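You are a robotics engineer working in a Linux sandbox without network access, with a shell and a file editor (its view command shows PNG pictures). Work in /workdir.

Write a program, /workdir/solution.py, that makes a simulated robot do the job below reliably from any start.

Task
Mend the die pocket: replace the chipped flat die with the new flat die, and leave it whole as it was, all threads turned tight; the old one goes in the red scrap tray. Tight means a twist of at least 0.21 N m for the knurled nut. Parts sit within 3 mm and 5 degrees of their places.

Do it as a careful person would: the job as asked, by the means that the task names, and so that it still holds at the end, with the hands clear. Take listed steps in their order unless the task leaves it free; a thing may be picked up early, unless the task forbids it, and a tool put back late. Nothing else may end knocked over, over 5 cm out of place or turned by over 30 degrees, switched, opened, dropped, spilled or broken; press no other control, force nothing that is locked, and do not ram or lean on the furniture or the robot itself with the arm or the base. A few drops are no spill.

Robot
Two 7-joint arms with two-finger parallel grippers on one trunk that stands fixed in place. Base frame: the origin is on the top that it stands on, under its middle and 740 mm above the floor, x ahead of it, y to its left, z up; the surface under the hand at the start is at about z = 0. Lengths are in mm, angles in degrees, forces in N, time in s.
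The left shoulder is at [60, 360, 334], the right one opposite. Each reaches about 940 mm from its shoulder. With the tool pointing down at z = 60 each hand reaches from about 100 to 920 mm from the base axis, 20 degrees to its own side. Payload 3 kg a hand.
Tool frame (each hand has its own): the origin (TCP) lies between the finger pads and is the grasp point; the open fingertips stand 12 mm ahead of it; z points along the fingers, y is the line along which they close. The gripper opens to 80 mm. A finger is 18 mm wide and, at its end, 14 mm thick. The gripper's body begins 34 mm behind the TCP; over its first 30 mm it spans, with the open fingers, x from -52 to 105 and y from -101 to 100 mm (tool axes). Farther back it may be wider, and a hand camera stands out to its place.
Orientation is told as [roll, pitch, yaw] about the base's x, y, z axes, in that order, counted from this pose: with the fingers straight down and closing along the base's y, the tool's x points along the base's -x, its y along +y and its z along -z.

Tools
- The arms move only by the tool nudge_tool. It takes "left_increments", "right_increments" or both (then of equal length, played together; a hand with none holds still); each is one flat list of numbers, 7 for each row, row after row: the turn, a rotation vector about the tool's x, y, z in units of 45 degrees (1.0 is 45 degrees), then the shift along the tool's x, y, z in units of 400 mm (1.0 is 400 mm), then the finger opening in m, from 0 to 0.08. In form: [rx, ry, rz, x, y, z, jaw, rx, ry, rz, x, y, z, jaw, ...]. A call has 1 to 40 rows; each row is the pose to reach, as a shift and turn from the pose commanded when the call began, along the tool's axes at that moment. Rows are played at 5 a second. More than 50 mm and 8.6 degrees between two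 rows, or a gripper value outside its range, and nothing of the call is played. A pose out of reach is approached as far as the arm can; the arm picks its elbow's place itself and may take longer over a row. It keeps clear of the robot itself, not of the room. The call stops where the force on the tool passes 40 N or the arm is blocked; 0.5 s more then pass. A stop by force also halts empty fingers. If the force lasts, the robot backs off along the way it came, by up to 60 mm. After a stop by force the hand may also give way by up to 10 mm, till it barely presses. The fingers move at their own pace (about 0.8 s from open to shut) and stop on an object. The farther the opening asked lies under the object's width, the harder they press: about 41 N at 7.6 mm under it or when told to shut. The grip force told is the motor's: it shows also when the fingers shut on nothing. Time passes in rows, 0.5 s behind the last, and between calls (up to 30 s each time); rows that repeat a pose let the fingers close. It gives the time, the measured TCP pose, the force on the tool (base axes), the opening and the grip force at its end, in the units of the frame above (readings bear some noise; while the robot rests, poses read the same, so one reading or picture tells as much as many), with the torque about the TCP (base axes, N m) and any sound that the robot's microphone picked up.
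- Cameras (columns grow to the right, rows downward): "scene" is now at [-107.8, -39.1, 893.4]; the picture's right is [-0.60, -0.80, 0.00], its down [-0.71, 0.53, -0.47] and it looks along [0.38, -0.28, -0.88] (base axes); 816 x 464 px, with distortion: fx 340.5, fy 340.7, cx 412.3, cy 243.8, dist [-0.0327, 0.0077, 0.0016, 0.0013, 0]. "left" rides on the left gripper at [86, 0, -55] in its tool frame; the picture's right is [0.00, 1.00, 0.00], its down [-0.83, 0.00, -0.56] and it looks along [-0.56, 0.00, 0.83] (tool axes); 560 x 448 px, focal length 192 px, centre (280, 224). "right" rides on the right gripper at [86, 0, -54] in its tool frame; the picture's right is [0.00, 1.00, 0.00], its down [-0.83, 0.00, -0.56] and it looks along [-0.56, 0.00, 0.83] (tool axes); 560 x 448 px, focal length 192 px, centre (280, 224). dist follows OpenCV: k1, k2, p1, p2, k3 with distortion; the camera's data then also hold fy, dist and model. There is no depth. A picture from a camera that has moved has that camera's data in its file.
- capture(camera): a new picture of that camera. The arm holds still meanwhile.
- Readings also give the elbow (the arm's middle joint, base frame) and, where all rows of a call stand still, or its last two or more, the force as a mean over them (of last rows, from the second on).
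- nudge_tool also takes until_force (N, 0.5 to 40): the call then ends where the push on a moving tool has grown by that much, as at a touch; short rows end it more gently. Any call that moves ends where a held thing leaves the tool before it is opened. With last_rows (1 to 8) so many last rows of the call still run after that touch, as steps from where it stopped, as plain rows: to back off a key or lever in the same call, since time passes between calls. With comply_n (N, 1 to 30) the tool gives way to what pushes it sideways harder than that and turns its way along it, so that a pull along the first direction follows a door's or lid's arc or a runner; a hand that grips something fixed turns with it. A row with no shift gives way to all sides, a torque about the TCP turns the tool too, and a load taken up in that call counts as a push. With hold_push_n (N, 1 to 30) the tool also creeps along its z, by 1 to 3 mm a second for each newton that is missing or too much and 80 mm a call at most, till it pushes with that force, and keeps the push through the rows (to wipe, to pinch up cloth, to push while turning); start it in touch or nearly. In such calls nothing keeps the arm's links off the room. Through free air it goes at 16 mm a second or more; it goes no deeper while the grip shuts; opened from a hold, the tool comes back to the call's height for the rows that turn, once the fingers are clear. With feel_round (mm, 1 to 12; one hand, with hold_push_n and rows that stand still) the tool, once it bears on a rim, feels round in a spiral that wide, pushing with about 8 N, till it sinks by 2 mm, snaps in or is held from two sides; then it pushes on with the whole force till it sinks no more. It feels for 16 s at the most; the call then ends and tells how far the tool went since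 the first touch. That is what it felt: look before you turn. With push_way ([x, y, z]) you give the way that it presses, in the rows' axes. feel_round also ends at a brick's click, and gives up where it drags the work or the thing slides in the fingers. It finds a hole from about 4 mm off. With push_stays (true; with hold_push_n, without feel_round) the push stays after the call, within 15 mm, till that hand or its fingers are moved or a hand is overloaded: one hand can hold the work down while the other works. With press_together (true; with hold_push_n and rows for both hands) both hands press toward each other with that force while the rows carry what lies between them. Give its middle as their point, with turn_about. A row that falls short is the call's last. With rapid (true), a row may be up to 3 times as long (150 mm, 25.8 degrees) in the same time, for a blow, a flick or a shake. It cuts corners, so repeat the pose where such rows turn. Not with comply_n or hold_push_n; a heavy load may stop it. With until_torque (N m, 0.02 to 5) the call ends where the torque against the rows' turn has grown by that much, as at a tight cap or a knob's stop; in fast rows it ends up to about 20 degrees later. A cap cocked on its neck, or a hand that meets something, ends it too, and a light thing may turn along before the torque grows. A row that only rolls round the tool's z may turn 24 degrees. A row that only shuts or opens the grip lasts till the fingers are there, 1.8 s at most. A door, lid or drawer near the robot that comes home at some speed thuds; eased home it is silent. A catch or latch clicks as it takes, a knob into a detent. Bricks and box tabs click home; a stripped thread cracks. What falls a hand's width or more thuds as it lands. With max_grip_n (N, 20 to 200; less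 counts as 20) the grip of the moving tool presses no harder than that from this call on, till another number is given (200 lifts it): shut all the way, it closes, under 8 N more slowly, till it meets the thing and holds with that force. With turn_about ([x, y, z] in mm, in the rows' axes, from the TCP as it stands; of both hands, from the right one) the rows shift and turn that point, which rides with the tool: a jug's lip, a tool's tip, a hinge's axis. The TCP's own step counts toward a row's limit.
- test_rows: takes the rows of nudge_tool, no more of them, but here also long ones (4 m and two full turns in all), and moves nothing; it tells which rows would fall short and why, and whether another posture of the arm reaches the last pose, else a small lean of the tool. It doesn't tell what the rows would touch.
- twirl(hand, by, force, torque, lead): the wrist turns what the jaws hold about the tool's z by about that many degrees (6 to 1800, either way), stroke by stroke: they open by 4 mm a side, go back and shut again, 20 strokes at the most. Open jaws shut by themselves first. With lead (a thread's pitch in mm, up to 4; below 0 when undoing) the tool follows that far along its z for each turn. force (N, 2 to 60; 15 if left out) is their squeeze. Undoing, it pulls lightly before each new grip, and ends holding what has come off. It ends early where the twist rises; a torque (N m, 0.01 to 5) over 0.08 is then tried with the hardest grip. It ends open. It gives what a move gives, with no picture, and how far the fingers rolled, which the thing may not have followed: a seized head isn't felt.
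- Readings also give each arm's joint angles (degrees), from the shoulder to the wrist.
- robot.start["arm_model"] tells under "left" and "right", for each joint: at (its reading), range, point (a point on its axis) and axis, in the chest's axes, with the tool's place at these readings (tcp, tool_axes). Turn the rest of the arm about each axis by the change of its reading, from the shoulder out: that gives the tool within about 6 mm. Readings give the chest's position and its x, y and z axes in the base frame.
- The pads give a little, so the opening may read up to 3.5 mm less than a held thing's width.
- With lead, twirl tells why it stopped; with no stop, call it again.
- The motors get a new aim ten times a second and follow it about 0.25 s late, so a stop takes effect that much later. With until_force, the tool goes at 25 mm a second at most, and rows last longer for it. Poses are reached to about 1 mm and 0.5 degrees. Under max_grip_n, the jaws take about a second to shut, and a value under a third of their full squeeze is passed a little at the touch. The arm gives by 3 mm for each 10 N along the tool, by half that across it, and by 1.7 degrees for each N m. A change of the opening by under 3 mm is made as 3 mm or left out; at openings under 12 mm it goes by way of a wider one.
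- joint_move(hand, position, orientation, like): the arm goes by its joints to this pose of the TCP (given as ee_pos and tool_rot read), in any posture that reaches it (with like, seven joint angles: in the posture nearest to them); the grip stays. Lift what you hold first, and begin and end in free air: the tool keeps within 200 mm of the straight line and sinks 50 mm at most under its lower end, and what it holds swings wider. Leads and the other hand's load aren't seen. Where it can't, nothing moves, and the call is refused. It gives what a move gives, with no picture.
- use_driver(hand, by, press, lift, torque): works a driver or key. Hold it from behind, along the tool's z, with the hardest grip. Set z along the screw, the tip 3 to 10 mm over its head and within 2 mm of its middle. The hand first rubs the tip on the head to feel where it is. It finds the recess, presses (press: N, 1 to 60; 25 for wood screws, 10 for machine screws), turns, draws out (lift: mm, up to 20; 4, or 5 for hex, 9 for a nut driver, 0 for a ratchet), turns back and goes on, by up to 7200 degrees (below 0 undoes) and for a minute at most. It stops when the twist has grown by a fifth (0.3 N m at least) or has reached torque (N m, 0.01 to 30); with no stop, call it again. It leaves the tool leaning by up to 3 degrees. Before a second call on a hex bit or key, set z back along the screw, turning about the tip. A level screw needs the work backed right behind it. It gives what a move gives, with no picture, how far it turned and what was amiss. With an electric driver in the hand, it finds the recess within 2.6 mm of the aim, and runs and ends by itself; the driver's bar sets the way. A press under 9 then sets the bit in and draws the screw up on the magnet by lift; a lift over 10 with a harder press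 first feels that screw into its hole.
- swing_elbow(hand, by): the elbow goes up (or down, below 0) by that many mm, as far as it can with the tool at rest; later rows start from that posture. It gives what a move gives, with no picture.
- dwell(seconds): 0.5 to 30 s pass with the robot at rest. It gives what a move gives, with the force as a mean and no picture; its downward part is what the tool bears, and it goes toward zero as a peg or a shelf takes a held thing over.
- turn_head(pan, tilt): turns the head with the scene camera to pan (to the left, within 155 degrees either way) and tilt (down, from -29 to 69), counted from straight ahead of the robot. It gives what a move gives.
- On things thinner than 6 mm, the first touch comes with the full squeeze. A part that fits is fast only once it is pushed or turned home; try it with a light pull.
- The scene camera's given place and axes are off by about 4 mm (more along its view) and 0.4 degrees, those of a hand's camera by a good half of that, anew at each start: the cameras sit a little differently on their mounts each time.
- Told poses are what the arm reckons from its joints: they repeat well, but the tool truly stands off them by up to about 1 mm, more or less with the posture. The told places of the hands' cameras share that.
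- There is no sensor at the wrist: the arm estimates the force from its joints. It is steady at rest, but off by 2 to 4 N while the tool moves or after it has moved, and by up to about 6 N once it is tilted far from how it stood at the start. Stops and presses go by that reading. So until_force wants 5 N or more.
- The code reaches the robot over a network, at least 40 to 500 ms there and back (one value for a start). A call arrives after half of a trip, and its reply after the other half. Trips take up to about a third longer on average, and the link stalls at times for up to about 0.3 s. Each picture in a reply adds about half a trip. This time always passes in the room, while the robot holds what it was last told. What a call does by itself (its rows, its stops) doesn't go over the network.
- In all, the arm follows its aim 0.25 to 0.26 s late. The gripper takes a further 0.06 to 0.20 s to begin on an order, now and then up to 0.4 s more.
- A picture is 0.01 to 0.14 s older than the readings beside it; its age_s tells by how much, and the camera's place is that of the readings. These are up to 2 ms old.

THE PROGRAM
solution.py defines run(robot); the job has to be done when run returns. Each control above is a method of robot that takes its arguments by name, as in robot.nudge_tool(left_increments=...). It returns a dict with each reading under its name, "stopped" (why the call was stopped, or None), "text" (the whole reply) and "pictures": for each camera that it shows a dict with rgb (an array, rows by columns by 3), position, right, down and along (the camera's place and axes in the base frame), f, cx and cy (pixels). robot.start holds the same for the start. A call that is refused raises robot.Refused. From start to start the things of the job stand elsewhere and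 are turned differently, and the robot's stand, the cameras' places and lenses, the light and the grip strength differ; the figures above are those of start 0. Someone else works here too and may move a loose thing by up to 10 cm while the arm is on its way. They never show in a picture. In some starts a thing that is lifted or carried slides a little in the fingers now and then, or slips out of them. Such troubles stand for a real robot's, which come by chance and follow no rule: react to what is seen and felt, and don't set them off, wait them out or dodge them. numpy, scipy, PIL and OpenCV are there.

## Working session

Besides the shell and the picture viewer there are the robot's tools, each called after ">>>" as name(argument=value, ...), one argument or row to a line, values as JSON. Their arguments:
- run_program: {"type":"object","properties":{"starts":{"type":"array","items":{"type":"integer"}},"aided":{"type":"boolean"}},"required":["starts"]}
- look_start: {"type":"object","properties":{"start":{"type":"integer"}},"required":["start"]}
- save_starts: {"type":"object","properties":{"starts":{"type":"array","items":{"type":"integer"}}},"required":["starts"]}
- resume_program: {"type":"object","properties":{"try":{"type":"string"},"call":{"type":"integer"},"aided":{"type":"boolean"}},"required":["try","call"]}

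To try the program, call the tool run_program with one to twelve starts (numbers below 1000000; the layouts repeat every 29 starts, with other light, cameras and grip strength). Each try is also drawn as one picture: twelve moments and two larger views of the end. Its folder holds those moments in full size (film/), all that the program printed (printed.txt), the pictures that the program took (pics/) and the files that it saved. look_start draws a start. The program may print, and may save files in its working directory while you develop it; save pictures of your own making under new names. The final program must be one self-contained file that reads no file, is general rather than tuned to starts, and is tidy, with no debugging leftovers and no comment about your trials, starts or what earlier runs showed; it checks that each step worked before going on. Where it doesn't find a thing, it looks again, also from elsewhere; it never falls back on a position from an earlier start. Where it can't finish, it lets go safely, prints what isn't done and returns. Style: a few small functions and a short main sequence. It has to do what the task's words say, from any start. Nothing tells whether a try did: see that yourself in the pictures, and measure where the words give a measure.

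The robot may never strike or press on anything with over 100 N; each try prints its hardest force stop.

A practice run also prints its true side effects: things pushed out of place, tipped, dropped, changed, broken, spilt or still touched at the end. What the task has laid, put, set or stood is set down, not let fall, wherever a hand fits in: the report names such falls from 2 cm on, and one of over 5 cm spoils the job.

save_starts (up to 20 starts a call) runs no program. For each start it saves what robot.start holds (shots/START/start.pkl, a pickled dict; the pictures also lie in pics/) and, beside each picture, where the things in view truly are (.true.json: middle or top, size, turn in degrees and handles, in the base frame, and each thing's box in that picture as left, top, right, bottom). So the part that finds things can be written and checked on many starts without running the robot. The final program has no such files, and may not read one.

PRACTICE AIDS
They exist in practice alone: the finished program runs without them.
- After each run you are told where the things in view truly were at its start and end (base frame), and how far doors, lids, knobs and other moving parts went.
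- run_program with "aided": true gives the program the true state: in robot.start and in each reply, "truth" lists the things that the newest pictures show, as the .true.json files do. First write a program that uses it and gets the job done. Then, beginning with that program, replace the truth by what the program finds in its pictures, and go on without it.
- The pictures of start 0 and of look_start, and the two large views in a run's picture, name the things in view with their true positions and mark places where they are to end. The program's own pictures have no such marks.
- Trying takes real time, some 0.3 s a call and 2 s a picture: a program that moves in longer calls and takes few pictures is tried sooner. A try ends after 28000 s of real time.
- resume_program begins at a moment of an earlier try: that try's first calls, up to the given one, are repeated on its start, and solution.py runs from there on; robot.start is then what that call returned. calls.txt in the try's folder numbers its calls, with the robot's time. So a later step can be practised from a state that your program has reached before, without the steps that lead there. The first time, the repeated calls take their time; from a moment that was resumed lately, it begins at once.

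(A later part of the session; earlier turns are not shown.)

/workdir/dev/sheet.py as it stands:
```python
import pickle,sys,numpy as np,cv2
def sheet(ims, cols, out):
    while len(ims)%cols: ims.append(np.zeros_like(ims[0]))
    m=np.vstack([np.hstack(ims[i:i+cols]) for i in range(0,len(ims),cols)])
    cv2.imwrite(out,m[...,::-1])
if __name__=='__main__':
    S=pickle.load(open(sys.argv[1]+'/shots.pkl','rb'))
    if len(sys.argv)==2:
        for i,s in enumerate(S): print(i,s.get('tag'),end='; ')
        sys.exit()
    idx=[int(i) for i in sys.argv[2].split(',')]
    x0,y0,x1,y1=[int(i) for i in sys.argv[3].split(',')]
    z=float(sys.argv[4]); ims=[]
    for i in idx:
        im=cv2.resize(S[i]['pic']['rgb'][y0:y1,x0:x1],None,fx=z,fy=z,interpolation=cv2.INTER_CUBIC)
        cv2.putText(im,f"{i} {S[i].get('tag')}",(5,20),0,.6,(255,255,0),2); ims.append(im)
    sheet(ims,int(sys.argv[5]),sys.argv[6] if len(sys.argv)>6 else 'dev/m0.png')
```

```bash
cd /workdir; cat src/5_job.py; cat dev/build.sh; ls dev
```

```text
# ---------------------------------------------------------------- the job

GOOD = .55                                              # least quality of a fit that is believed
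FLAT, FREE = (4, 4, 0, 0, 0, 4), (4, 4, 4, 5, 5, 5)     # how a thing may differ from a guess
HELD = (1.5, .3, 2, .3, 3, .3)                          # and how it may shift between the fingers
LOOKOUTS = [(330, -300), (120, -200), (330, 0), (330, 300), (420, -480), (120, 200)]
PITCHES = (0, 20, -20, 45, -45)

Grip = namedtuple('Grip', 'pose width opening')
Goal = namedtuple('Goal', 'host seats')                 # poses on a thing, any of which will do
TABLE = Goal(None, [])


class Job:
    def __init__(self, robot):
        self.robot, self.bench = robot, Bench()
        self.arms = [Arm(robot, side, self.bench) for side in ('left', 'right')]

    # ------------------------------------------------------------ looking

    def survey(self):
        """Find the things from above, choose the arm for the pocket, and take a close look with its camera."""
        bench = self.bench
        for arm in self.arms:
            arm.park()
        self.robot.turn_head(pan=0, tilt=66)
        picture = self.robot.capture(camera='scene')['pictures']['scene']
        overview = View(picture, told_pose(picture))
        bench.measure(overview)
        for thing in (bench.pocket, bench.tray, bench.new_die):
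            thing.place(next(bench.guesses(thing, [overview], True)))
        work = [bench.pocket.pose @ frame(x, 0, 60, yaw) for x in (-35, 35) for yaw in range(0, 360, 20)]
        self.arms.sort(key=lambda arm: arm.strain(work).clip(0, 100).sum())
        self.calibrate(self.find(bench.pocket, bench.pocket.pose[:2, 3]))
        for thing in (bench.new_die, bench.tray):
            self.find(thing, thing.pose[:2, 3])
        return True

    def calibrate(self, views):
        """Work out from pictures of the whole pocket how the camera sits on the hand."""
        arm, pocket = self.arm, self.bench.pocket
        fit = refine(Thing('', WHOLE), views, [], pocket.pose, FLAT, mount_give=arm.mount_give)
        pocket.place(fit.pose)
        arm.camera, arm.mount_give = arm.camera @ fit.mount, (0,) * 6

    def look_round(self, place):
        """Pictures of a place from four sides, or from as near to it as the hand gets."""
        arm, views = self.arm, []
        inward = (HUB - place) / max(np.linalg.norm(HUB - place), 1)
        for wrist in np.array((-135, -45, 45, 135)) * (1 if arm.polar(arm.pose)[3] < 0 else -1):
            for shift, z in product((0, 40, 80, 130, 200), (125, 180)):
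                pose = arm.upright(place + shift * inward, z, wrist)
                if arm.strain(pose) < 70 and arm.room(pose, arm.jaw) > 10 and arm.route(pose):
                    arm.travel(pose)
                    views.append(arm.look())
                    break
        return views

    def spot(self, thing, views, place):
        """The best fit of a thing that may be anywhere in these pictures, but is likeliest to lie near a place."""
        best = Fit(0, np.eye(4), np.eye(4))
        for lying in (True, False)[:1 + thing.loose] if views else ():
            for guess in self.bench.guesses(thing, views, lying):
                flips = [thing.rested(pose) if lying else pose for pose in guess @ FLIPS[:4 if thing.loose else 2]]
                fit = self.bench.fit(thing, views, flips, FLAT if lying else FREE, mount_give=self.arm.mount_give)
                doubt = .08 * (not lying) + np.clip(np.linalg.norm(fit.pose[:2, 3] - place) - 60, 0, 300) / 1200
                if fit.quality - doubt > best.quality:
                    best = fit._replace(quality=fit.quality - doubt)
                if best.quality > .75:
                    return best
        return best

    def find(self, thing, place):
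        """Look for a thing at a place, then wherever it seems to be, then all over the table."""
        places, seen = [place, *LOOKOUTS], []
        while places:
            seen.append(np.array(places.pop(0)))
            views = self.look_round(seen[-1])
            fit = self.spot(thing, views, seen[-1])
            distances = np.linalg.norm(seen - fit.pose[:2, 3], axis=1)
            if fit.quality > GOOD and distances[-1] < 60 or fit.quality > .75 and distances[-1] < 120:
                self.bench.settle(thing, fit.pose)
                return views
            if fit.quality > .3 and distances.min() >= 60:
                places.insert(0, fit.pose[:2, 3])
        raise GiveUp(f'the {thing.name} is nowhere to be seen')

    def confirm(self, thing, views):
        """Whether the pictures show the thing about where it is thought to be. If so, its pose is put right."""
        before = thing.pose
        fit = self.bench.fit(thing, views, before @ FLIPS[:1 if thing.mark is None else 4],
                             FLAT if thing.tip(before) < 2 else FREE, .1, mount_give=self.arm.mount_give)
        if fit.quality < GOOD or np.linalg.norm(fit.pose[:3, 3] - before[:3, 3]) > 6:
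            return False
        self.bench.settle(thing, fit.pose)
        return True

    def track(self, thing, view=None):
        """Make sure of a thing and of what it rests on. False if the hand had to go and look for one of them."""
        view = view or self.arm.look()
        for each in filter(None, (thing.host, thing)):
            if not self.confirm(each, [view]):
                self.find(each, self.arm.pose[:2, 3])
                return False
        return True

    def check_hold(self, view):
        """See how the part sits in the fingers; it may have slid down."""
        arm, part = self.arm, self.arm.load
        guesses = [raised(part.pose, -slide) for slide in (0, 3, 6)]
        fit = self.bench.fit(part, [view], guesses, HELD, axes=arm.pose[:3, :3])
        if fit.quality > .4:
            part.place(fit.pose, arm)

    # ------------------------------------------------------------ planning

    def grips(self, arm, part):
        """The ways to take the part that touch nothing else, the easiest first."""
        options = []
        for twin, quarter in product(part.twins[:6] if part.round else FLIPS[:1], QUARTERS):
            upright = part.pose @ twin @ quarter
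            length, width, height = part.half @ abs(quarter[:3, :3])
            if upright[2, 2] > .7 and abs(upright[2, 1]) < .5 and 10 * part.round < width < 30:
                for along, pitch in product((0, 12, -12, 24, -24, 36, -36), PITCHES):
                    lift = max(np.clip(height - 4, 4, 21) if not part.round else 4,
                               13.7 + abs(pitch) / 20 - part.depth(part.pose))
                    if abs(along) < length - 7:
                        options.append((upright @ frame(along, 0, lift, pitch=pitch), 2 * width, abs(along) + 2 * width))
        poses, widths, costs = map(np.array, zip(*options))
        strains, grips = arm.strain(poses), []
        for k in np.argsort(costs + strains / 2 + 1.5 * tilt(poses)):
            if strains[k] < 100 and tilt(poses[k]) < 50:
                grips += [Grip(poses[k], widths[k], widths[k] + play) for play in (16, 7)
                          if arm.room(poses[k], widths[k] + play, part if part.round else None) > .6][:1]
        return grips

    def onto_seats(self, goal, part, hold):
        """Hand poses, with their costs, that bring the part, held like this, to the goal."""
        poses = (goal.host.pose @ np.array(goal.seats)[:, None] @ part.twins).reshape(-1, 4, 4) @ np.linalg.inv(hold)
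        return poses, np.repeat(np.arange(len(goal.seats)), len(part.twins))

    def onto_table(self, spots, turns, tip, part, hold):
        """The same for the table, with at most so many turns left and so far to tip."""
        poses, costs = [], []
        pitches = [pitch for pitch in PITCHES if part.turns_left(frame(pitch=pitch) @ hold) <= turns
                   and part.tip(frame(pitch=pitch) @ hold) < tip]
        for (spot, cost), pitch, yaw in product(spots, pitches, range(0, 360, 30)):
            lying = frame(yaw=yaw, pitch=pitch) @ hold
            poses.append(frame(*(spot + (0, 0, part.depth(lying)) - lying[:3, 3]), yaw, pitch))
            costs.append(cost + abs(pitch) + self.arms[0].strain(frame(*spot, yaw + 180))[0].clip(0, 100) / 2)
        return np.array(poses), np.array(costs)

    def spots(self, part):
        """The best free spots of the table for the part, each with a cost."""
        bench = self.bench
        poses = np.array([frame(*spot, 0) for spot in bench.spots])
        room = clearance(poses, [Box(frame(), np.zeros(3))], bench.fixtures[1:] + bench.around(part)) - part.half[0]
        distance = np.linalg.norm(bench.spots - bench.pocket.pose[:3, 3], axis=1)
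        strain = np.mean([self.arms[0].strain(poses @ frame(z=20, yaw=yaw)).clip(0, 100) for yaw in range(0, 360, 45)], 0)
        costs = 2 * (60 - room).clip(0) + (200 - distance).clip(0) + distance / 10 + 2 * strain
        costs += np.min([self.arm.strain(poses @ frame(z=20, yaw=yaw)) for yaw in range(0, 360, 90)], 0)
        return [(bench.spots[k], costs[k]) for k in np.argsort(np.where(room > 30, costs, np.inf))[:6]]

    def stages(self, part, goal):
        """Where to take a part, by preference: to the goal, or to the table, as near the right way up as can be."""
        direct = [partial(self.onto_seats, goal)] if goal.host and self.arm is self.arms[0] else []
        spots = self.spots(part)
        return direct + [partial(self.onto_table, spots, *limits) for limits in ((0, 8), (0, 28), (1, 8), (2, 8))]

    def releases(self, stage, part, grip):
        """The best hand poses at which the part, taken with the hand at grip, can be let go at this stage."""
        arm, hold = self.arm, relative(grip, part.pose)
        poses, costs = stage(part, hold)
        if not len(poses):
            return []
        strains, width = arm.strain(poses), 2 * (part.half[0] if part.round else part.half @ abs(hold[1, :3]))
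        fine = (strains < 100) & (tilt(poses) < 50) & (arm.room(poses, width + 8, part) > .3)
        order = np.argsort(costs + strains + abs(arm.polar(poses)[:, 3] - arm.polar(grip)[3]) / 20)
        return list(poses[order][fine[order]][:4])

    def can_reach(self, pose):
        return self.arm.route(raised(pose, HOVER), pose) is not None

    def choose_grip(self, part, goal):
        """A grip from which the part can be taken on. The other arm helps if the part is out of reach."""
        for arm in self.arms:
            grips, refused = self.grips(arm, part), set()
            if grips and arm is not self.arm:
                self.arm.park()
                self.arm = arm
            for stage, (k, grip) in product(self.stages(part, goal), enumerate(grips)):
                if k not in refused and (releases := self.releases(stage, part, grip.pose)):
                    if not self.can_reach(grip.pose):
                        refused.add(k)
                    elif any(map(self.can_reach, releases)):
                        return grip
        raise GiveUp(f'the {part.name} lies where no hand can take it')

    def choose_release(self, part, goal):
        for stage in self.stages(part, goal):
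            for release in self.releases(stage, part, self.arm.pose):
                if self.can_reach(release):
                    return release
        raise GiveUp(f'there is no place to put the {part.name}')

    # ------------------------------------------------------------ handling

    def approach(self, part, pose, opening):
        """Bring the open fingers round the part, following it if it is a little off. False if it has been moved."""
        arm, before = self.arm, part.pose
        arm.jaw = opening
        arm.travel(raised(pose, HOVER))
        if not self.track(part) or not part.is_at(before, 6, 6):
            return False
        hold = relative(pose, before)
        if part.round:
            pose = frame(*(part.pose - before)[:3, 3]) @ pose
        else:
            pose = min(part.pose @ part.twins @ np.linalg.inv(hold), key=arm.miss)
        arm.move(raised(pose, HOVER))
        arm.descend(pose)
        if not self.confirm(part, [arm.look()]) or np.linalg.norm((relative(arm.pose, part.pose) - hold)[:3, 3]) > 4:
            raise Mishap(f'the {part.name} is not between the fingers')
        return True

    def lift(self, part, width):
        """Shut the fingers on the part and raise it. False if it is fast."""
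        arm, hold = self.arm, relative(self.arm.pose, part.pose)
        arm.set_jaw(0)
        if not width - 4.5 < arm.gap < width + 2:
            raise Mishap(f'the fingers did not close on the {part.name}')
        hold[1, 3] = 0
        arm.load, arm.load_gap, arm.due = part, arm.gap, part.pose
        part.place(arm.pose @ hold, arm)
        if arm.move(raised(arm.pose, HOVER), until_force=13):
            self.let_go(arm.due)
            return False
        self.check_hold(arm.look())
        return True

    def let_go(self, pose):
        part, self.arm.load = self.arm.load, None
        self.bench.settle(part, pose)
        part.fell = False
        self.arm.set_jaw(self.arm.gap + 10)

    def put(self, part, goal):
        """Set the part down at the goal, or on the table if it has to be taken anew, and see where it rests."""
        arm = self.arm
        release = self.choose_release(part, goal)
        target = release @ part.offset
        host = self.bench.host_at(target)
        seat = relative(host.pose, target) if host else None
        arm.travel(raised(release, HOVER))
        view = arm.look()
        self.check_hold(view)
        if host and not self.track(host, view):
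            return
        arm.due = target = host.pose @ seat if host else target
        release = target @ np.linalg.inv(part.offset)
        arm.move(raised(release, HOVER))
        arm.lower(release)
        self.press_home(part, target)
        self.let_go(target)
        arm.move(raised(arm.pose, HOVER))
        self.track(part)

    def press_home(self, part, target):
        """If the part bears too high up, it has slid in the fingers or it rests on a rim and has to be felt in."""
        for attempt in range(3):
            if part.pose[2, 3] > target[2, 3] + 1.5:
                self.check_hold(self.arm.look())
            if part.pose[2, 3] < target[2, 3] + 3.5:
                return
            if attempt < 2:
                self.arm.feel_down()
        raise Mishap(f'the {part.name} does not go down into its place')

    def has_arrived(self, part, goal):
        if part.host is not goal.host or goal.host and part.fell:
            return False
        if goal.host is self.bench.pocket:
            return part.is_at(goal.host.pose @ goal.seats[0], 2.5, 4.5)
        return part.pose[2, 3] - part.depth(part.pose) < 7

    def carry(self, part, goal):
        """Take the part one stage nearer to the goal. True once it is there."""
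        if not self.arm.load:
            if self.has_arrived(part, goal):
                return True
            grip = self.choose_grip(part, goal)
            if not self.approach(part, grip.pose, grip.opening):
                return False
            self.read_label(part)
            if not self.lift(part, grip.width):
                raise Mishap(f'the {part.name} does not come free')
        self.put(part, goal)
        return False

    def read_label(self, part):
        """The new die goes in the way round that the old one's label shows."""
        if part is self.bench.old_die and self.bench.new_die.mark is None:
            self.bench.new_die.mark = Mark(self.arm.look().face(part.pose, part, (26, 44)), 3)

    def persist(self, step, *arguments):
        """Repeat a step until it has worked; after a mishap, back off and look for the step's part again first."""
        shaken = False
        for _ in range(20):
            try:
                if shaken:
                    self.back_off(*arguments[:1])
                shaken = False
                if step(*arguments):
                    return
            except Mishap as mishap:
                print(f'Trying again: {mishap}.')
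                shaken = True
        raise GiveUp('it failed again and again')

    def back_off(self, part=None):
        arm = self.arm
        if not arm.load:
            arm.set_jaw(max(arm.jaw, arm.gap + 8, 28))
        arm.move(raised(arm.pose, np.clip(125 - arm.pose[2, 3], 0, HOVER)), 2)
        if part and not arm.load:
            self.track(part)

    # ------------------------------------------------------------ threads

    def around(self, nut, yaw):
        return frame(*nut.pose[:2, 3], nut.pose[2, 3] + 4, yaw)

    def choose_stroke(self, nut):
        """The hand's yaw round the nut and the widest anticlockwise swing that it can make from there."""
        arm = self.arm
        for span in (160, 115, 69, 46):
            swings = [[self.around(nut, start + turn) for turn in np.linspace(0, span, 8)] for start in range(0, 360, 12)]
            swings = [swing for swing in swings if arm.strain(swing).max() < 100 and arm.room(swing, 40, nut).min() > .6
                      and arm.polar(swing[0])[3] < arm.polar(swing[-1])[3]]
            for swing in sorted(swings, key=lambda swing: arm.strain(swing).max())[:3]:
                if arm.route(raised(swing[0], HOVER), swing[0], swing[-1]):
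                    return yaw_of(swing[0]), span
        raise GiveUp('there is no room to turn the nut')

    def turn(self, nut, yaw, span, total):
        """Turn the nut anticlockwise by the total angle, in strokes from this yaw that are no wider than the span."""
        arm, count = self.arm, int(np.ceil(abs(total) / span))
        for _ in range(count):
            arm.move(self.around(nut, yaw), 1.8)
            arm.roll(0, total / count)
            if not 24 < arm.gap < 30:
                raise Mishap('the fingers did not close on the nut')
            nut.offset = raised(nut.seat, np.clip(self.height(nut) + total / count / 360 * PITCH, 0, THREAD))
            arm.roll(40, -total / count)

    def height(self, nut):
        return nut.offset[2, 3] - nut.seat[2, 3]

    def on_stud(self, nut):
        return nut.host is self.bench.pocket and nut.is_at(nut.host.pose @ raised(nut.seat, THREAD / 2), THREAD, 8)

    def unscrew(self, nut):
        """Undo the nut until it lifts off its stud."""
        if self.arm.load or not self.on_stud(nut):
            return True
        yaw, span = self.choose_stroke(nut)
        if not self.approach(nut, self.around(nut, yaw), 44):
            return False
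        self.turn(nut, yaw, span, 360 * (THREAD - self.height(nut)) / PITCH + 230)
        return self.lift(nut, 28)

    def screw_on(self, nut):
        """Set the nut on its stud, run it down, and tighten it until the wrist has twice felt more than enough twist."""
        arm, pocket = self.arms[0], self.bench.pocket
        if self.arm.load or nut.fell or not self.on_stud(nut):
            self.persist(self.carry, nut, Goal(pocket, [raised(nut.seat, THREAD)]))
        yaw, span = self.choose_stroke(nut)
        if not self.approach(nut, self.around(nut, yaw + span), 44):
            return False
        self.turn(nut, yaw + span, span, -360 * self.height(nut) / PITCH)
        checks = []
        while checks[-2:] != [True, True]:
            if len(checks) > 15:
                raise Mishap('the nut does not get tight')
            arm.move(self.around(nut, yaw + span), 1.8)
            checks.append(arm.twist(min(span, 120), 1.4 * TIGHT))
            arm.move(self.around(nut, yaw + span), 1.8)
            self.turn(nut, yaw + span, span, -45)       # on to where the fingers slide on the knurl
        arm.move(raised(arm.pose, HOVER))
        self.track(nut)
        return nut.is_at(pocket.pose @ nut.seat, 2, 4)

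    # ------------------------------------------------------------ finishing

    def inspect(self):
        bench = self.bench
        views = self.find(bench.pocket, bench.pocket.pose[:2, 3])
        for part in (bench.new_die, *bench.clamps, *bench.nuts):
            if not (self.confirm(part, views) and part.is_at(bench.pocket.pose @ part.seat, 3, 5)):
                raise GiveUp(f'the {part.name} does not seem to sit in its place')
        return True

    def withdraw(self):
        """Set down what is still in the hand, and take the hand away."""
        arm = self.arm
        if arm.load:
            arm.move(raised(arm.pose, -arm.pose[2, 3]), until_force=6)
            self.let_go(arm.load.pose)
        self.back_off()
        arm.park()
        return True


def run(robot):
    job = Job(robot)
    bench = job.bench
    in_tray = Goal(bench.tray, [frame(x, 0, z, yaw, roll=roll) for (z, roll), yaw, x
                                in product(((8, 0), (1, 90)), (0, 25, -25), (0, 18, -18))])
    steps = [('find the pocket, the tray and the new die', job.survey)]
    for nut in bench.nuts:
        steps += [('undo a nut', job.unscrew, nut), ('lay a nut aside', job.carry, nut, TABLE)]
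    steps += [('lay a clamp aside', job.carry, clamp, TABLE) for clamp in bench.clamps]
    steps += [('put the chipped die in the scrap tray', job.carry, bench.old_die, in_tray)]
    steps += [(f'put the {part.name} in its place', job.carry, part, Goal(bench.pocket, [part.seat]))
              for part in (bench.new_die, *bench.clamps)]
    steps += [('screw a nut on tight', job.screw_on, nut) for nut in bench.nuts]
    steps += [('check the whole pocket', job.inspect)]
    try:
        while steps:
            job.persist(*steps[0][1:])
            steps.pop(0)
        print('The die pocket is mended.')
    except GiveUp as reason:
        print(f'Stopped: {reason}. Not done: {"; ".join(step[0] for step in steps)}.')
    with suppress(GiveUp):
        job.persist(job.withdraw)
#!/bin/bash
cd /workdir
if [ "$1" = clean ]; then cat src/*.py > solution.py; else cat src/*.py dev/harness.py $1 > solution.py; fi
python -c "import ast;ast.parse(open('/workdir/solution.py').read())" && wc -l solution.py
__pycache__
a.py
b.py
build.sh
cls.py
fitgeo.py
fitgeo2.py
harness.py
lg.sh
lib.py
m0.png
m1.png
mount2.npy
o1.txt
p_cal.py
p_off.py
p_tq.py
q.py
sheet.py
short.sh
stats.py
t_cal.py
t_find.py
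t_mark.py
t_mark2.py
t_scene.py
tv.py
vis0.py
```

```bash
cd /workdir; cat dev/harness.py; cat dev/lg.sh; cat dev/tv.py; dev/build.sh
```

```text
# ================= development harness =================
import pickle as _pk, time as _time, traceback as _tb, builtins as _bi
_log = open('log.txt', 'w')
_T0 = _time.time()
class _S: clock = 0; truth = []; calls = 0; views = 0; tests = 0; mishaps = 0
np.set_printoptions(suppress=True, precision=1, linewidth=200)
def L(*a):
    _log.write('%4d %5.0f ' % (_S.calls, _S.clock) + ' '.join(str(x) for x in a) + '\n'); _log.flush()
def print(*a):
    L('PRINT', *a); _bi.print('[%d]' % _S.calls, *a)
def _fmt(T):
    e = Rotation.from_matrix(T[:3, :3] @ frame(pitch=1e-3)[:3, :3]).as_euler('ZYX', degrees=True)
    return '(%.1f %.1f %.1f | %.1f %.1f %.1f)' % (*T[:3, 3], *e)
_NAMES = {'die pocket': 'die pocket', 'scrap tray': 'scrap tray', 'new die': 'flat die', 'chipped die': 'chipped flat die', 'clamp': 'die clamp', 'nut': 'knurled nut'}
def _err(thing, T):
    c = [t for t in _S.truth if t['name'] == _NAMES[thing.name] and 'centre' in t]
    if not c: return ''
    t = min(c, key=lambda t: np.linalg.norm(T[:3, 3] - t['centre'])); p = np.array(t['centre'], float)
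    if thing.name == 'die pocket': p[2] = 8
    if thing.name == 'scrap tray': p[2] = 13
    if thing.name == 'nut': p += 3 * T[:3, 2]
    y = wrap(yaw_of(T) - t['yaw'] - 90 * (thing.name == 'clamp'))
    return 'ERR %s yaw %s tilt %s' % (T[:3, 3] - p, '-' if thing.round else '%.1f' % y, t['tilt'])
class _Robot:
    def __init__(s, r): s._r = r; s.start = r.start; s.Refused = r.Refused
    def __getattr__(s, name):
        def call(**kw):
            _S.calls += 1
            try: r = getattr(s._r, name)(**kw)
            except s.Refused as e:
                L('REFUSED', name, e); raise
            _S.clock = r.get('clock', _S.clock)
            if name == 'capture':
                _S.truth = r.get('truth', []); _S.pic = r['pictures'][kw['camera']]
            elif name == 'test_rows':
                _S.tests += 1
                if 'every row' not in r['text']: L('   test:', r['text'][:170].replace('\n', ' '))
            elif name == 'twirl':
                h = kw['hand']; L('   twirl', kw['by'], r[h + '_ee_pos'], r[h + '_tool_rot'], r['stopped'], [l for l in r['text'].split('\n') if 'rolled' in l or 'strokes' in l or 'sound' in l])
            elif name == 'nudge_tool':
                h = 'left' if 'left_increments' in kw else 'right'
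                L('   move', h[0], len(kw[h + '_increments']) // 7, {k: v for k, v in kw.items() if 'incr' not in k} or '', r[h + '_ee_pos'], r[h + '_tool_rot'], 'F', r[h + '_wrist_force'], 'Mz', r[h + '_moment'][2], 'gap', r[h + '_finger_gap'], r[h + '_grasp_force'], r['stopped'] or '',
                  *[l for l in r['text'].split('\n') if 'sound' in l or 'reach' in l or 'feel' in l or 'felt' in l or 'sank' in l or 'touch' in l])
            return r
        return call
_look = Arm.look
def look(self):
    v = _look(self); _S.views += 1; v.number = _S.views
    pic = dict(_S.pic); pic['rgb'] = cv2.imencode('.png', pic['rgb'], [cv2.IMWRITE_PNG_COMPRESSION, 1])[1] if SAVE_RGB else None
    with open('views.pkl', 'ab') as f:
        _pk.dump(dict(n=_S.views, call=_S.calls, pic=pic, camera=self.camera, hand=self.pose, gap=self.gap, truth=_S.truth, things=[t.pose for t in self.bench.things], mark=self.bench.new_die.mark and tuple(self.bench.new_die.mark), spots=self.bench.spots, side=self.side, ends=self.bench.ends), f)
    return v
SAVE_RGB = False
Arm.look = look
_fit = Bench.fit
def fit(self, thing, views, guesses, *a, **k):
    f = _fit(self, thing, views, guesses, *a, **k)
    L('  fit', thing.name, 'views', [getattr(v, 'number', 0) for v in views], 'q %.2f' % f.quality, _fmt(f.pose), 'moved', f.pose[:3, 3] - guesses[0][:3, 3], _err(thing, f.pose),
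      'mount %s' % f.mount[:3, 3] if np.any(f.mount[:3, 3]) else '', 'hold ' + _fmt(relative(thing.host.pose, f.pose)) if isinstance(thing.host, Arm) else '')
    return f
Bench.fit = fit
def _wrap(cls, name):
    f = getattr(cls, name)
    def g(self, *a, **k):
        L(name.upper(), *[getattr(x, 'name', None) or (_fmt(x) if getattr(x, 'shape', 0) == (4, 4) else getattr(getattr(x, 'host', 0), 'name', x)) for x in a])
        return f(self, *a, **k)
    setattr(cls, name, g)
for _n in ('survey', 'find', 'choose_grip', 'approach', 'lift', 'put', 'back_off', 'unscrew', 'screw_on', 'withdraw', 'drag', 'inspect'):
    if hasattr(Job, _n): _wrap(Job, _n)
_run = run
def run(robot):
    try: _run(_Robot(robot))
    except Exception:
        L(_tb.format_exc()); _bi.print(_tb.format_exc()[-700:])
    _bi.print('calls %d views %d tests %d clock %.0f wall %.0f cpu %.0f' % (_S.calls, _S.views, _S.tests, _S.clock, _time.time() - _T0, _time.process_time()))
#!/bin/bash
# lg.sh run from to : compact log
awk -v a=${2:-0} -v b=${3:-99999} '$1>=a && $1<=b' runs/$1/log.txt | sed -e 's/the force on the tool changed by as much as was asked/TOUCH/; s/\(\.[0-9]\)[0-9]*/\1/3g; s/  */ /g' | cut -c1-${W:-175}
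import sys,glob,pickle,json,time,os
sys.path.insert(0,'/workdir/dev')
from sheet import sheet
exec(''.join(open(f).read() for f in sorted(glob.glob('/workdir/src/*.py'))))
np.set_printoptions(suppress=True,precision=2,linewidth=200)
def true_pose(t):
    n=t['name']; c=list(t['centre'])
    if n=='die pocket': c[2]=8
    if n=='knurled nut': c[2]+=3*np.cos(np.radians(t['tilt']))
    return frame(*c,yaw=t['yaw']+(90 if n=='die clamp' else 0),roll=t['tilt'])
KIND={'die pocket':POCKET,'flat die':NEW_DIE,'chipped flat die':OLD_DIE,'die clamp':CLAMP,'knurled nut':NUT,'scrap tray':TRAY}
TH={k:Thing(k,v) for k,v in KIND.items()}
def yaw_of(T): return np.degrees(np.arctan2(T[1,0],T[0,0]))
def hview(s,mount=np.eye(4)):
    H=frame(*s['p']); H[:3,:3]=s['R']@np.diag([-1.,1,-1])
    v=View(s['pic'],H@CAMERA@mount,H,s.get('gap',80)); v.hand=H; v.rgb=s['pic']['rgb']; return v
def overlay(v,items,others=[],box=(0,0,560,448),z=1.5,text=''):
    x0,y0,x1,y1=box; rgb=v.rgb.copy()
    rgb[cv2.morphologyEx(v.open,cv2.MORPH_GRADIENT,np.ones((2,2),np.uint8))>0]=(0,255,255)
    im=cv2.resize(rgb[y0:y1,x0:x1],None,fx=z,fy=z,interpolation=cv2.INTER_CUBIC)
    for th,T in items:
        P,n,f,w=match_edges(v,th,T,others,np.eye(4),1.5)
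        for u,g in zip(v.project(placed(T,P)),w):
            cv2.circle(im,tuple(np.int32(((u+.5-[x0,y0])*z-.5)*16)),16,(0,255,0) if g else (255,0,255),-1,cv2.LINE_AA,4)
    cv2.putText(im,text,(5,18),0,.55,(255,255,0),2)
    return im
def load_views(run):
    out={}
    with open(f'{run}/views.pkl','rb') as f:
        while True:
            try: d=pickle.load(f)
            except EOFError: break
            d['run']=run; out[d['n']]=d
    return out
def rview(d,mount=None):
    pic=dict(d['pic']); fs=sorted(glob.glob(f"{d['run']}/pics/*_left.png")+glob.glob(f"{d['run']}/pics/*_right.png"))
    fs=sorted([f for f in fs if not os.path.basename(f).startswith('000')],key=lambda f:int(os.path.basename(f).split('_')[0]))
    pic['rgb']=cv2.imread(fs[d['n']-1])[...,::-1].copy()
    v=View(pic,d['hand']@(d['camera'] if mount is None else CAMERA@mount),d['hand'],d['gap']); v.hand=d['hand']; v.rgb=pic['rgb']; return v
def rbench(d):
    B=Bench()
    for th,T in zip(B.things,d['things']): th.host=None; th.offset=T
    B.new_die.mark=d['mark'] and Mark(*d['mark']); B.ends=d['ends']; B.spots=d.get('spots')
    B.fixtures+=[Box(frame(end,lane,0,pitch=26)@frame(100,0,150),np.array((100,25,150))) for end,lane in zip(B.ends,B.lanes)]
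    return B
1181 solution.py
```

>>> run_program(
  starts=[2,21,26,1,28,8],
  aided=true,
)

```text
start 2: the program ran to its end; ended at 956 s after 611 calls; force stops 0; side effects: none; picture: runs/022_start2/film.png
truly, at the start (base frame, mm): die pocket middle [318.0, -126.0, 37.0], turned -40.0 degrees; flat die middle [320.0, -303.0, 17.0], turned 129.0 degrees; die clamp middle [304.0, -92.0, 56.0], turned -40.0 degrees; die clamp middle [355.0, -134.0, 56.0], turned -40.0 degrees; knurled nut middle [303.0, -93.0, 70.0], turned -40.0 degrees; knurled nut middle [354.0, -135.0, 70.0], turned -40.0 degrees; chipped flat die middle [315.0, -131.0, 33.0], turned -40.0 degrees; red scrap tray top [400.0, 130.0, 4.0], turned -90.0 degrees; leaflet middle [631.0, -172.0, 133.0], turned -94.0 degrees; scrap tray middle [400.0, 130.0, 15.0], turned -90.0 degrees; job card middle [660.0, 320.0, 0.0], turned -103.0 degrees
truly, at the end (base frame, mm): die pocket middle [316.0, -128.0, 37.0], turned -42.0 degrees; flat die middle [312.0, -132.0, 33.0], turned -42.0 degrees; die clamp middle [303.0, -93.0, 56.0], turned -42.0 degrees; die clamp middle [352.0, -137.0, 56.0], turned -43.0 degrees; knurled nut middle [302.0, -94.0, 70.0], turned 174.0 degrees; knurled nut middle [351.0, -138.0, 70.0], turned 167.0 degrees; chipped flat die middle [402.0, 129.0, 21.0], turned -89.0 degrees; red scrap tray top [400.0, 130.0, 4.0], turned -90.0 degrees
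[329] Trying again: the clamp is not between the fingers.
[341] Trying again: the clamp is not between the fingers.
[353] Trying again: the clamp is not between the fingers.
[365] Trying again: the clamp is not between the fingers.
[419] Trying again: the clamp is not between the fingers.
[606] The die pocket is mended.
calls 611 views 104 tests 128 clock 956 wall 536 cpu 32

start 21: the program ran to its end; ended at 870 s after 635 calls; force stops 0; side effects: none; picture: runs/022_start21/film.png
truly, at the start (base frame, mm): die pocket middle [200.0, -127.0, 37.0], turned -112.0 degrees; flat die middle [336.0, -127.0, 17.0], turned -25.0 degrees; die clamp middle [228.0, -102.0, 56.0], turned -112.0 degrees; die clamp middle [204.0, -164.0, 56.0], turned -112.0 degrees; knurled nut middle [228.0, -102.0, 70.0], turned -112.0 degrees; knurled nut middle [203.0, -163.0, 70.0], turned -112.0 degrees; chipped flat die middle [195.0, -124.0, 33.0], turned -112.0 degrees; red scrap tray top [400.0, 180.0, 4.0], turned -90.0 degrees; leaflet middle [609.0, -98.0, 133.0], turned -103.0 degrees; scrap tray middle [400.0, 180.0, 15.0], turned -90.0 degrees; job card middle [660.0, 370.0, 0.0], turned -103.0 degrees
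truly, at the end (base frame, mm): die pocket middle [201.0, -126.0, 37.0], turned -112.0 degrees; flat die middle [131.0, 58.0, 17.0], turned -60.0 degrees; die clamp middle [250.0, 61.0, 6.0], turned -90.0 degrees; die clamp middle [431.0, -90.0, 6.0], turned -91.0 degrees; knurled nut middle [370.0, 0.0, 8.0], turned 161.0 degrees; knurled nut middle [340.0, -270.0, 8.0], turned 132.0 degrees; chipped flat die middle [401.0, 180.0, 21.0], turned -90.0 degrees; red scrap tray top [400.0, 180.0, 4.0], turned -90.0 degrees
[279] Trying again: the hand does not get there.
[290] Trying again: the hand does not get there.
[301] Trying again: the hand does not get there.
[515] Trying again: the new die does not come free.
[628] Stopped: it failed again and again. Not done: put the new die in its place; put the clamp in its place; put the clamp in its place; screw a nut on tight; screw a nut on tight; check the whole pocket.
calls 635 views 123 tests 140 clock 870 wall 470 cpu 27

start 26: the program ran to its end; ended at 892 s after 492 calls; force stops 0; side effects: none; picture: runs/022_start26/film.png
truly, at the start (base frame, mm): die pocket middle [209.0, -135.0, 37.0], turned -91.0 degrees; flat die middle [382.0, -118.0, 17.0], turned -38.0 degrees; die clamp middle [226.0, -103.0, 56.0], turned -91.0 degrees; die clamp middle [225.0, -169.0, 56.0], turned -91.0 degrees; knurled nut middle [225.0, -103.0, 70.0], turned -91.0 degrees; knurled nut middle [224.0, -168.0, 70.0], turned -91.0 degrees; chipped flat die middle [203.0, -135.0, 33.0], turned -91.0 degrees; red scrap tray top [400.0, 180.0, 4.0], turned -90.0 degrees; leaflet middle [571.0, -144.0, 133.0], turned -85.0 degrees; scrap tray middle [400.0, 180.0, 15.0], turned -90.0 degrees; leaflet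 middle [941.0, -70.0, 133.0], turned 90.0 degrees
truly, at the end (base frame, mm): die pocket middle [210.0, -133.0, 37.0], turned -91.0 degrees; flat die middle [203.0, -133.0, 33.0], turned -91.0 degrees; die clamp middle [227.0, -100.0, 56.0], turned -92.0 degrees; die clamp middle [226.0, -166.0, 56.0], turned -91.0 degrees; knurled nut middle [226.0, -100.0, 70.0], turned 131.0 degrees; knurled nut middle [225.0, -166.0, 70.0], turned 163.0 degrees; chipped flat die middle [402.0, 181.0, 21.0], turned -90.0 degrees; red scrap tray top [400.0, 180.0, 4.0], turned -90.0 degrees
[486] The die pocket is mended.
calls 492 views 75 tests 90 clock 892 wall 471 cpu 24

start 1: the program ran to its end; ended at 877 s after 520 calls; force stops 0; side effects: none; picture: runs/022_start1/film.png
truly, at the start (base frame, mm): die pocket middle [317.0, -166.0, 37.0], turned -62.0 degrees; flat die middle [178.0, -145.0, 17.0], turned -66.0 degrees; die clamp middle [317.0, -129.0, 56.0], turned -62.0 degrees; die clamp middle [348.0, -187.0, 56.0], turned -62.0 degrees; knurled nut middle [316.0, -129.0, 70.0], turned -62.0 degrees; knurled nut middle [347.0, -188.0, 70.0], turned -62.0 degrees; chipped flat die middle [312.0, -169.0, 33.0], turned -62.0 degrees; red scrap tray top [350.0, 80.0, 4.0], turned -90.0 degrees; leaflet middle [551.0, -181.0, 133.0], turned -97.0 degrees; scrap tray middle [350.0, 80.0, 15.0], turned -90.0 degrees; job card middle [610.0, 270.0, 0.0], turned -103.0 degrees; leaflet middle [891.0, -170.0, 133.0], turned 90.0 degrees
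truly, at the end (base frame, mm): die pocket middle [318.0, -164.0, 37.0], turned -63.0 degrees; flat die middle [312.0, -168.0, 33.0], turned -63.0 degrees; die clamp middle [318.0, -127.0, 56.0], turned -62.0 degrees; die clamp middle [348.0, -185.0, 56.0], turned -63.0 degrees; knurled nut middle [317.0, -128.0, 70.0], turned 160.0 degrees; knurled nut middle [347.0, -186.0, 70.0], turned 166.0 degrees; chipped flat die middle [351.0, 79.0, 21.0], turned -90.0 degrees; red scrap tray top [350.0, 80.0, 4.0], turned -90.0 degrees
[165] Trying again: the nut slipped out of the fingers.
[515] The die pocket is mended.
calls 520 views 79 tests 98 clock 877 wall 500 cpu 27

start 28: the program ran to its end; ended at 260 s after 171 calls; force stops 0; side effects: none; picture: runs/022_start28/film.png
truly, at the start (base frame, mm): die pocket middle [181.0, -90.0, 37.0], turned -121.0 degrees; flat die middle [65.0, -240.0, 17.0], turned -20.0 degrees; die clamp middle [212.0, -70.0, 56.0], turned -121.0 degrees; die clamp middle [178.0, -127.0, 56.0], turned -121.0 degrees; knurled nut middle [211.0, -70.0, 70.0], turned -121.0 degrees; knurled nut middle [178.0, -127.0, 70.0], turned -121.0 degrees; chipped flat die middle [175.0, -87.0, 33.0], turned -121.0 degrees; red scrap tray top [300.0, 130.0, 4.0], turned -90.0 degrees; leaflet middle [543.0, -13.0, 133.0], turned -95.0 degrees; leaflet middle [841.0, -120.0, 133.0], turned 90.0 degrees; job card middle [820.0, -560.0, 0.0], turned 77.0 degrees; job card middle [560.0, 320.0, 0.0], turned -103.0 degrees; scrap tray middle [300.0, 130.0, 15.0], turned -90.0 degrees
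truly, at the end (base frame, mm): die pocket middle [181.0, -90.0, 37.0], turned -121.0 degrees; flat die middle [65.0, -240.0, 17.0], turned -20.0 degrees; die clamp middle [212.0, -70.0, 56.0], turned -121.0 degrees; die clamp middle [178.0, -127.0, 56.0], turned -121.0 degrees; knurled nut middle [211.0, -70.0, 70.0], turned -121.0 degrees; knurled nut middle [178.0, -127.0, 70.0], turned -121.0 degrees; chipped flat die middle [175.0, -87.0, 33.0], turned -121.0 degrees; red scrap tray top [300.0, 130.0, 4.0], turned -90.0 degrees
[165] Stopped: the new die is nowhere to be seen. Not done: find the pocket, the tray and the new die; undo a nut; lay a nut aside; undo a nut; lay a nut aside; lay a clamp aside; lay a clamp aside; put the chipped die in the scrap tray; put the new die in its place; put the clamp in its place; put the clamp in its place; screw a nut on tight; screw a nut on tight; check the whole pocket.
calls 171 views 34 tests 79 clock 260 wall 163 cpu 61

start 8: the program ran to its end; ended at 913 s after 515 calls; force stops 0; side effects: none; picture: runs/022_start8/film.png
truly, at the start (base frame, mm): die pocket middle [237.0, -116.0, 37.0], turned -106.0 degrees; flat die middle [448.0, -421.0, 17.0], turned -17.0 degrees; die clamp middle [263.0, -89.0, 56.0], turned -106.0 degrees; die clamp middle [245.0, -152.0, 56.0], turned -106.0 degrees; knurled nut middle [262.0, -88.0, 70.0], turned -106.0 degrees; knurled nut middle [244.0, -152.0, 70.0], turned -106.0 degrees; chipped flat die middle [232.0, -114.0, 33.0], turned -106.0 degrees; red scrap tray top [400.0, 80.0, 4.0], turned -90.0 degrees; leaflet middle [643.0, -174.0, 133.0], turned -92.0 degrees; scrap tray middle [400.0, 80.0, 15.0], turned -90.0 degrees; job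 card middle [660.0, 270.0, 0.0], turned -103.0 degrees
truly, at the end (base frame, mm): die pocket middle [237.0, -114.0, 37.0], turned -106.0 degrees; flat die middle [232.0, -112.0, 33.0], turned -106.0 degrees; die clamp middle [262.0, -87.0, 56.0], turned -105.0 degrees; die clamp middle [245.0, -150.0, 56.0], turned -108.0 degrees; knurled nut middle [262.0, -87.0, 70.0], turned 127.0 degrees; knurled nut middle [243.0, -150.0, 70.0], turned 96.0 degrees; chipped flat die middle [401.0, 80.0, 21.0], turned -90.0 degrees; red scrap tray top [400.0, 80.0, 4.0], turned -90.0 degrees
[509] The die pocket is mended.
calls 515 views 81 tests 94 clock 913 wall 507 cpu 26
```

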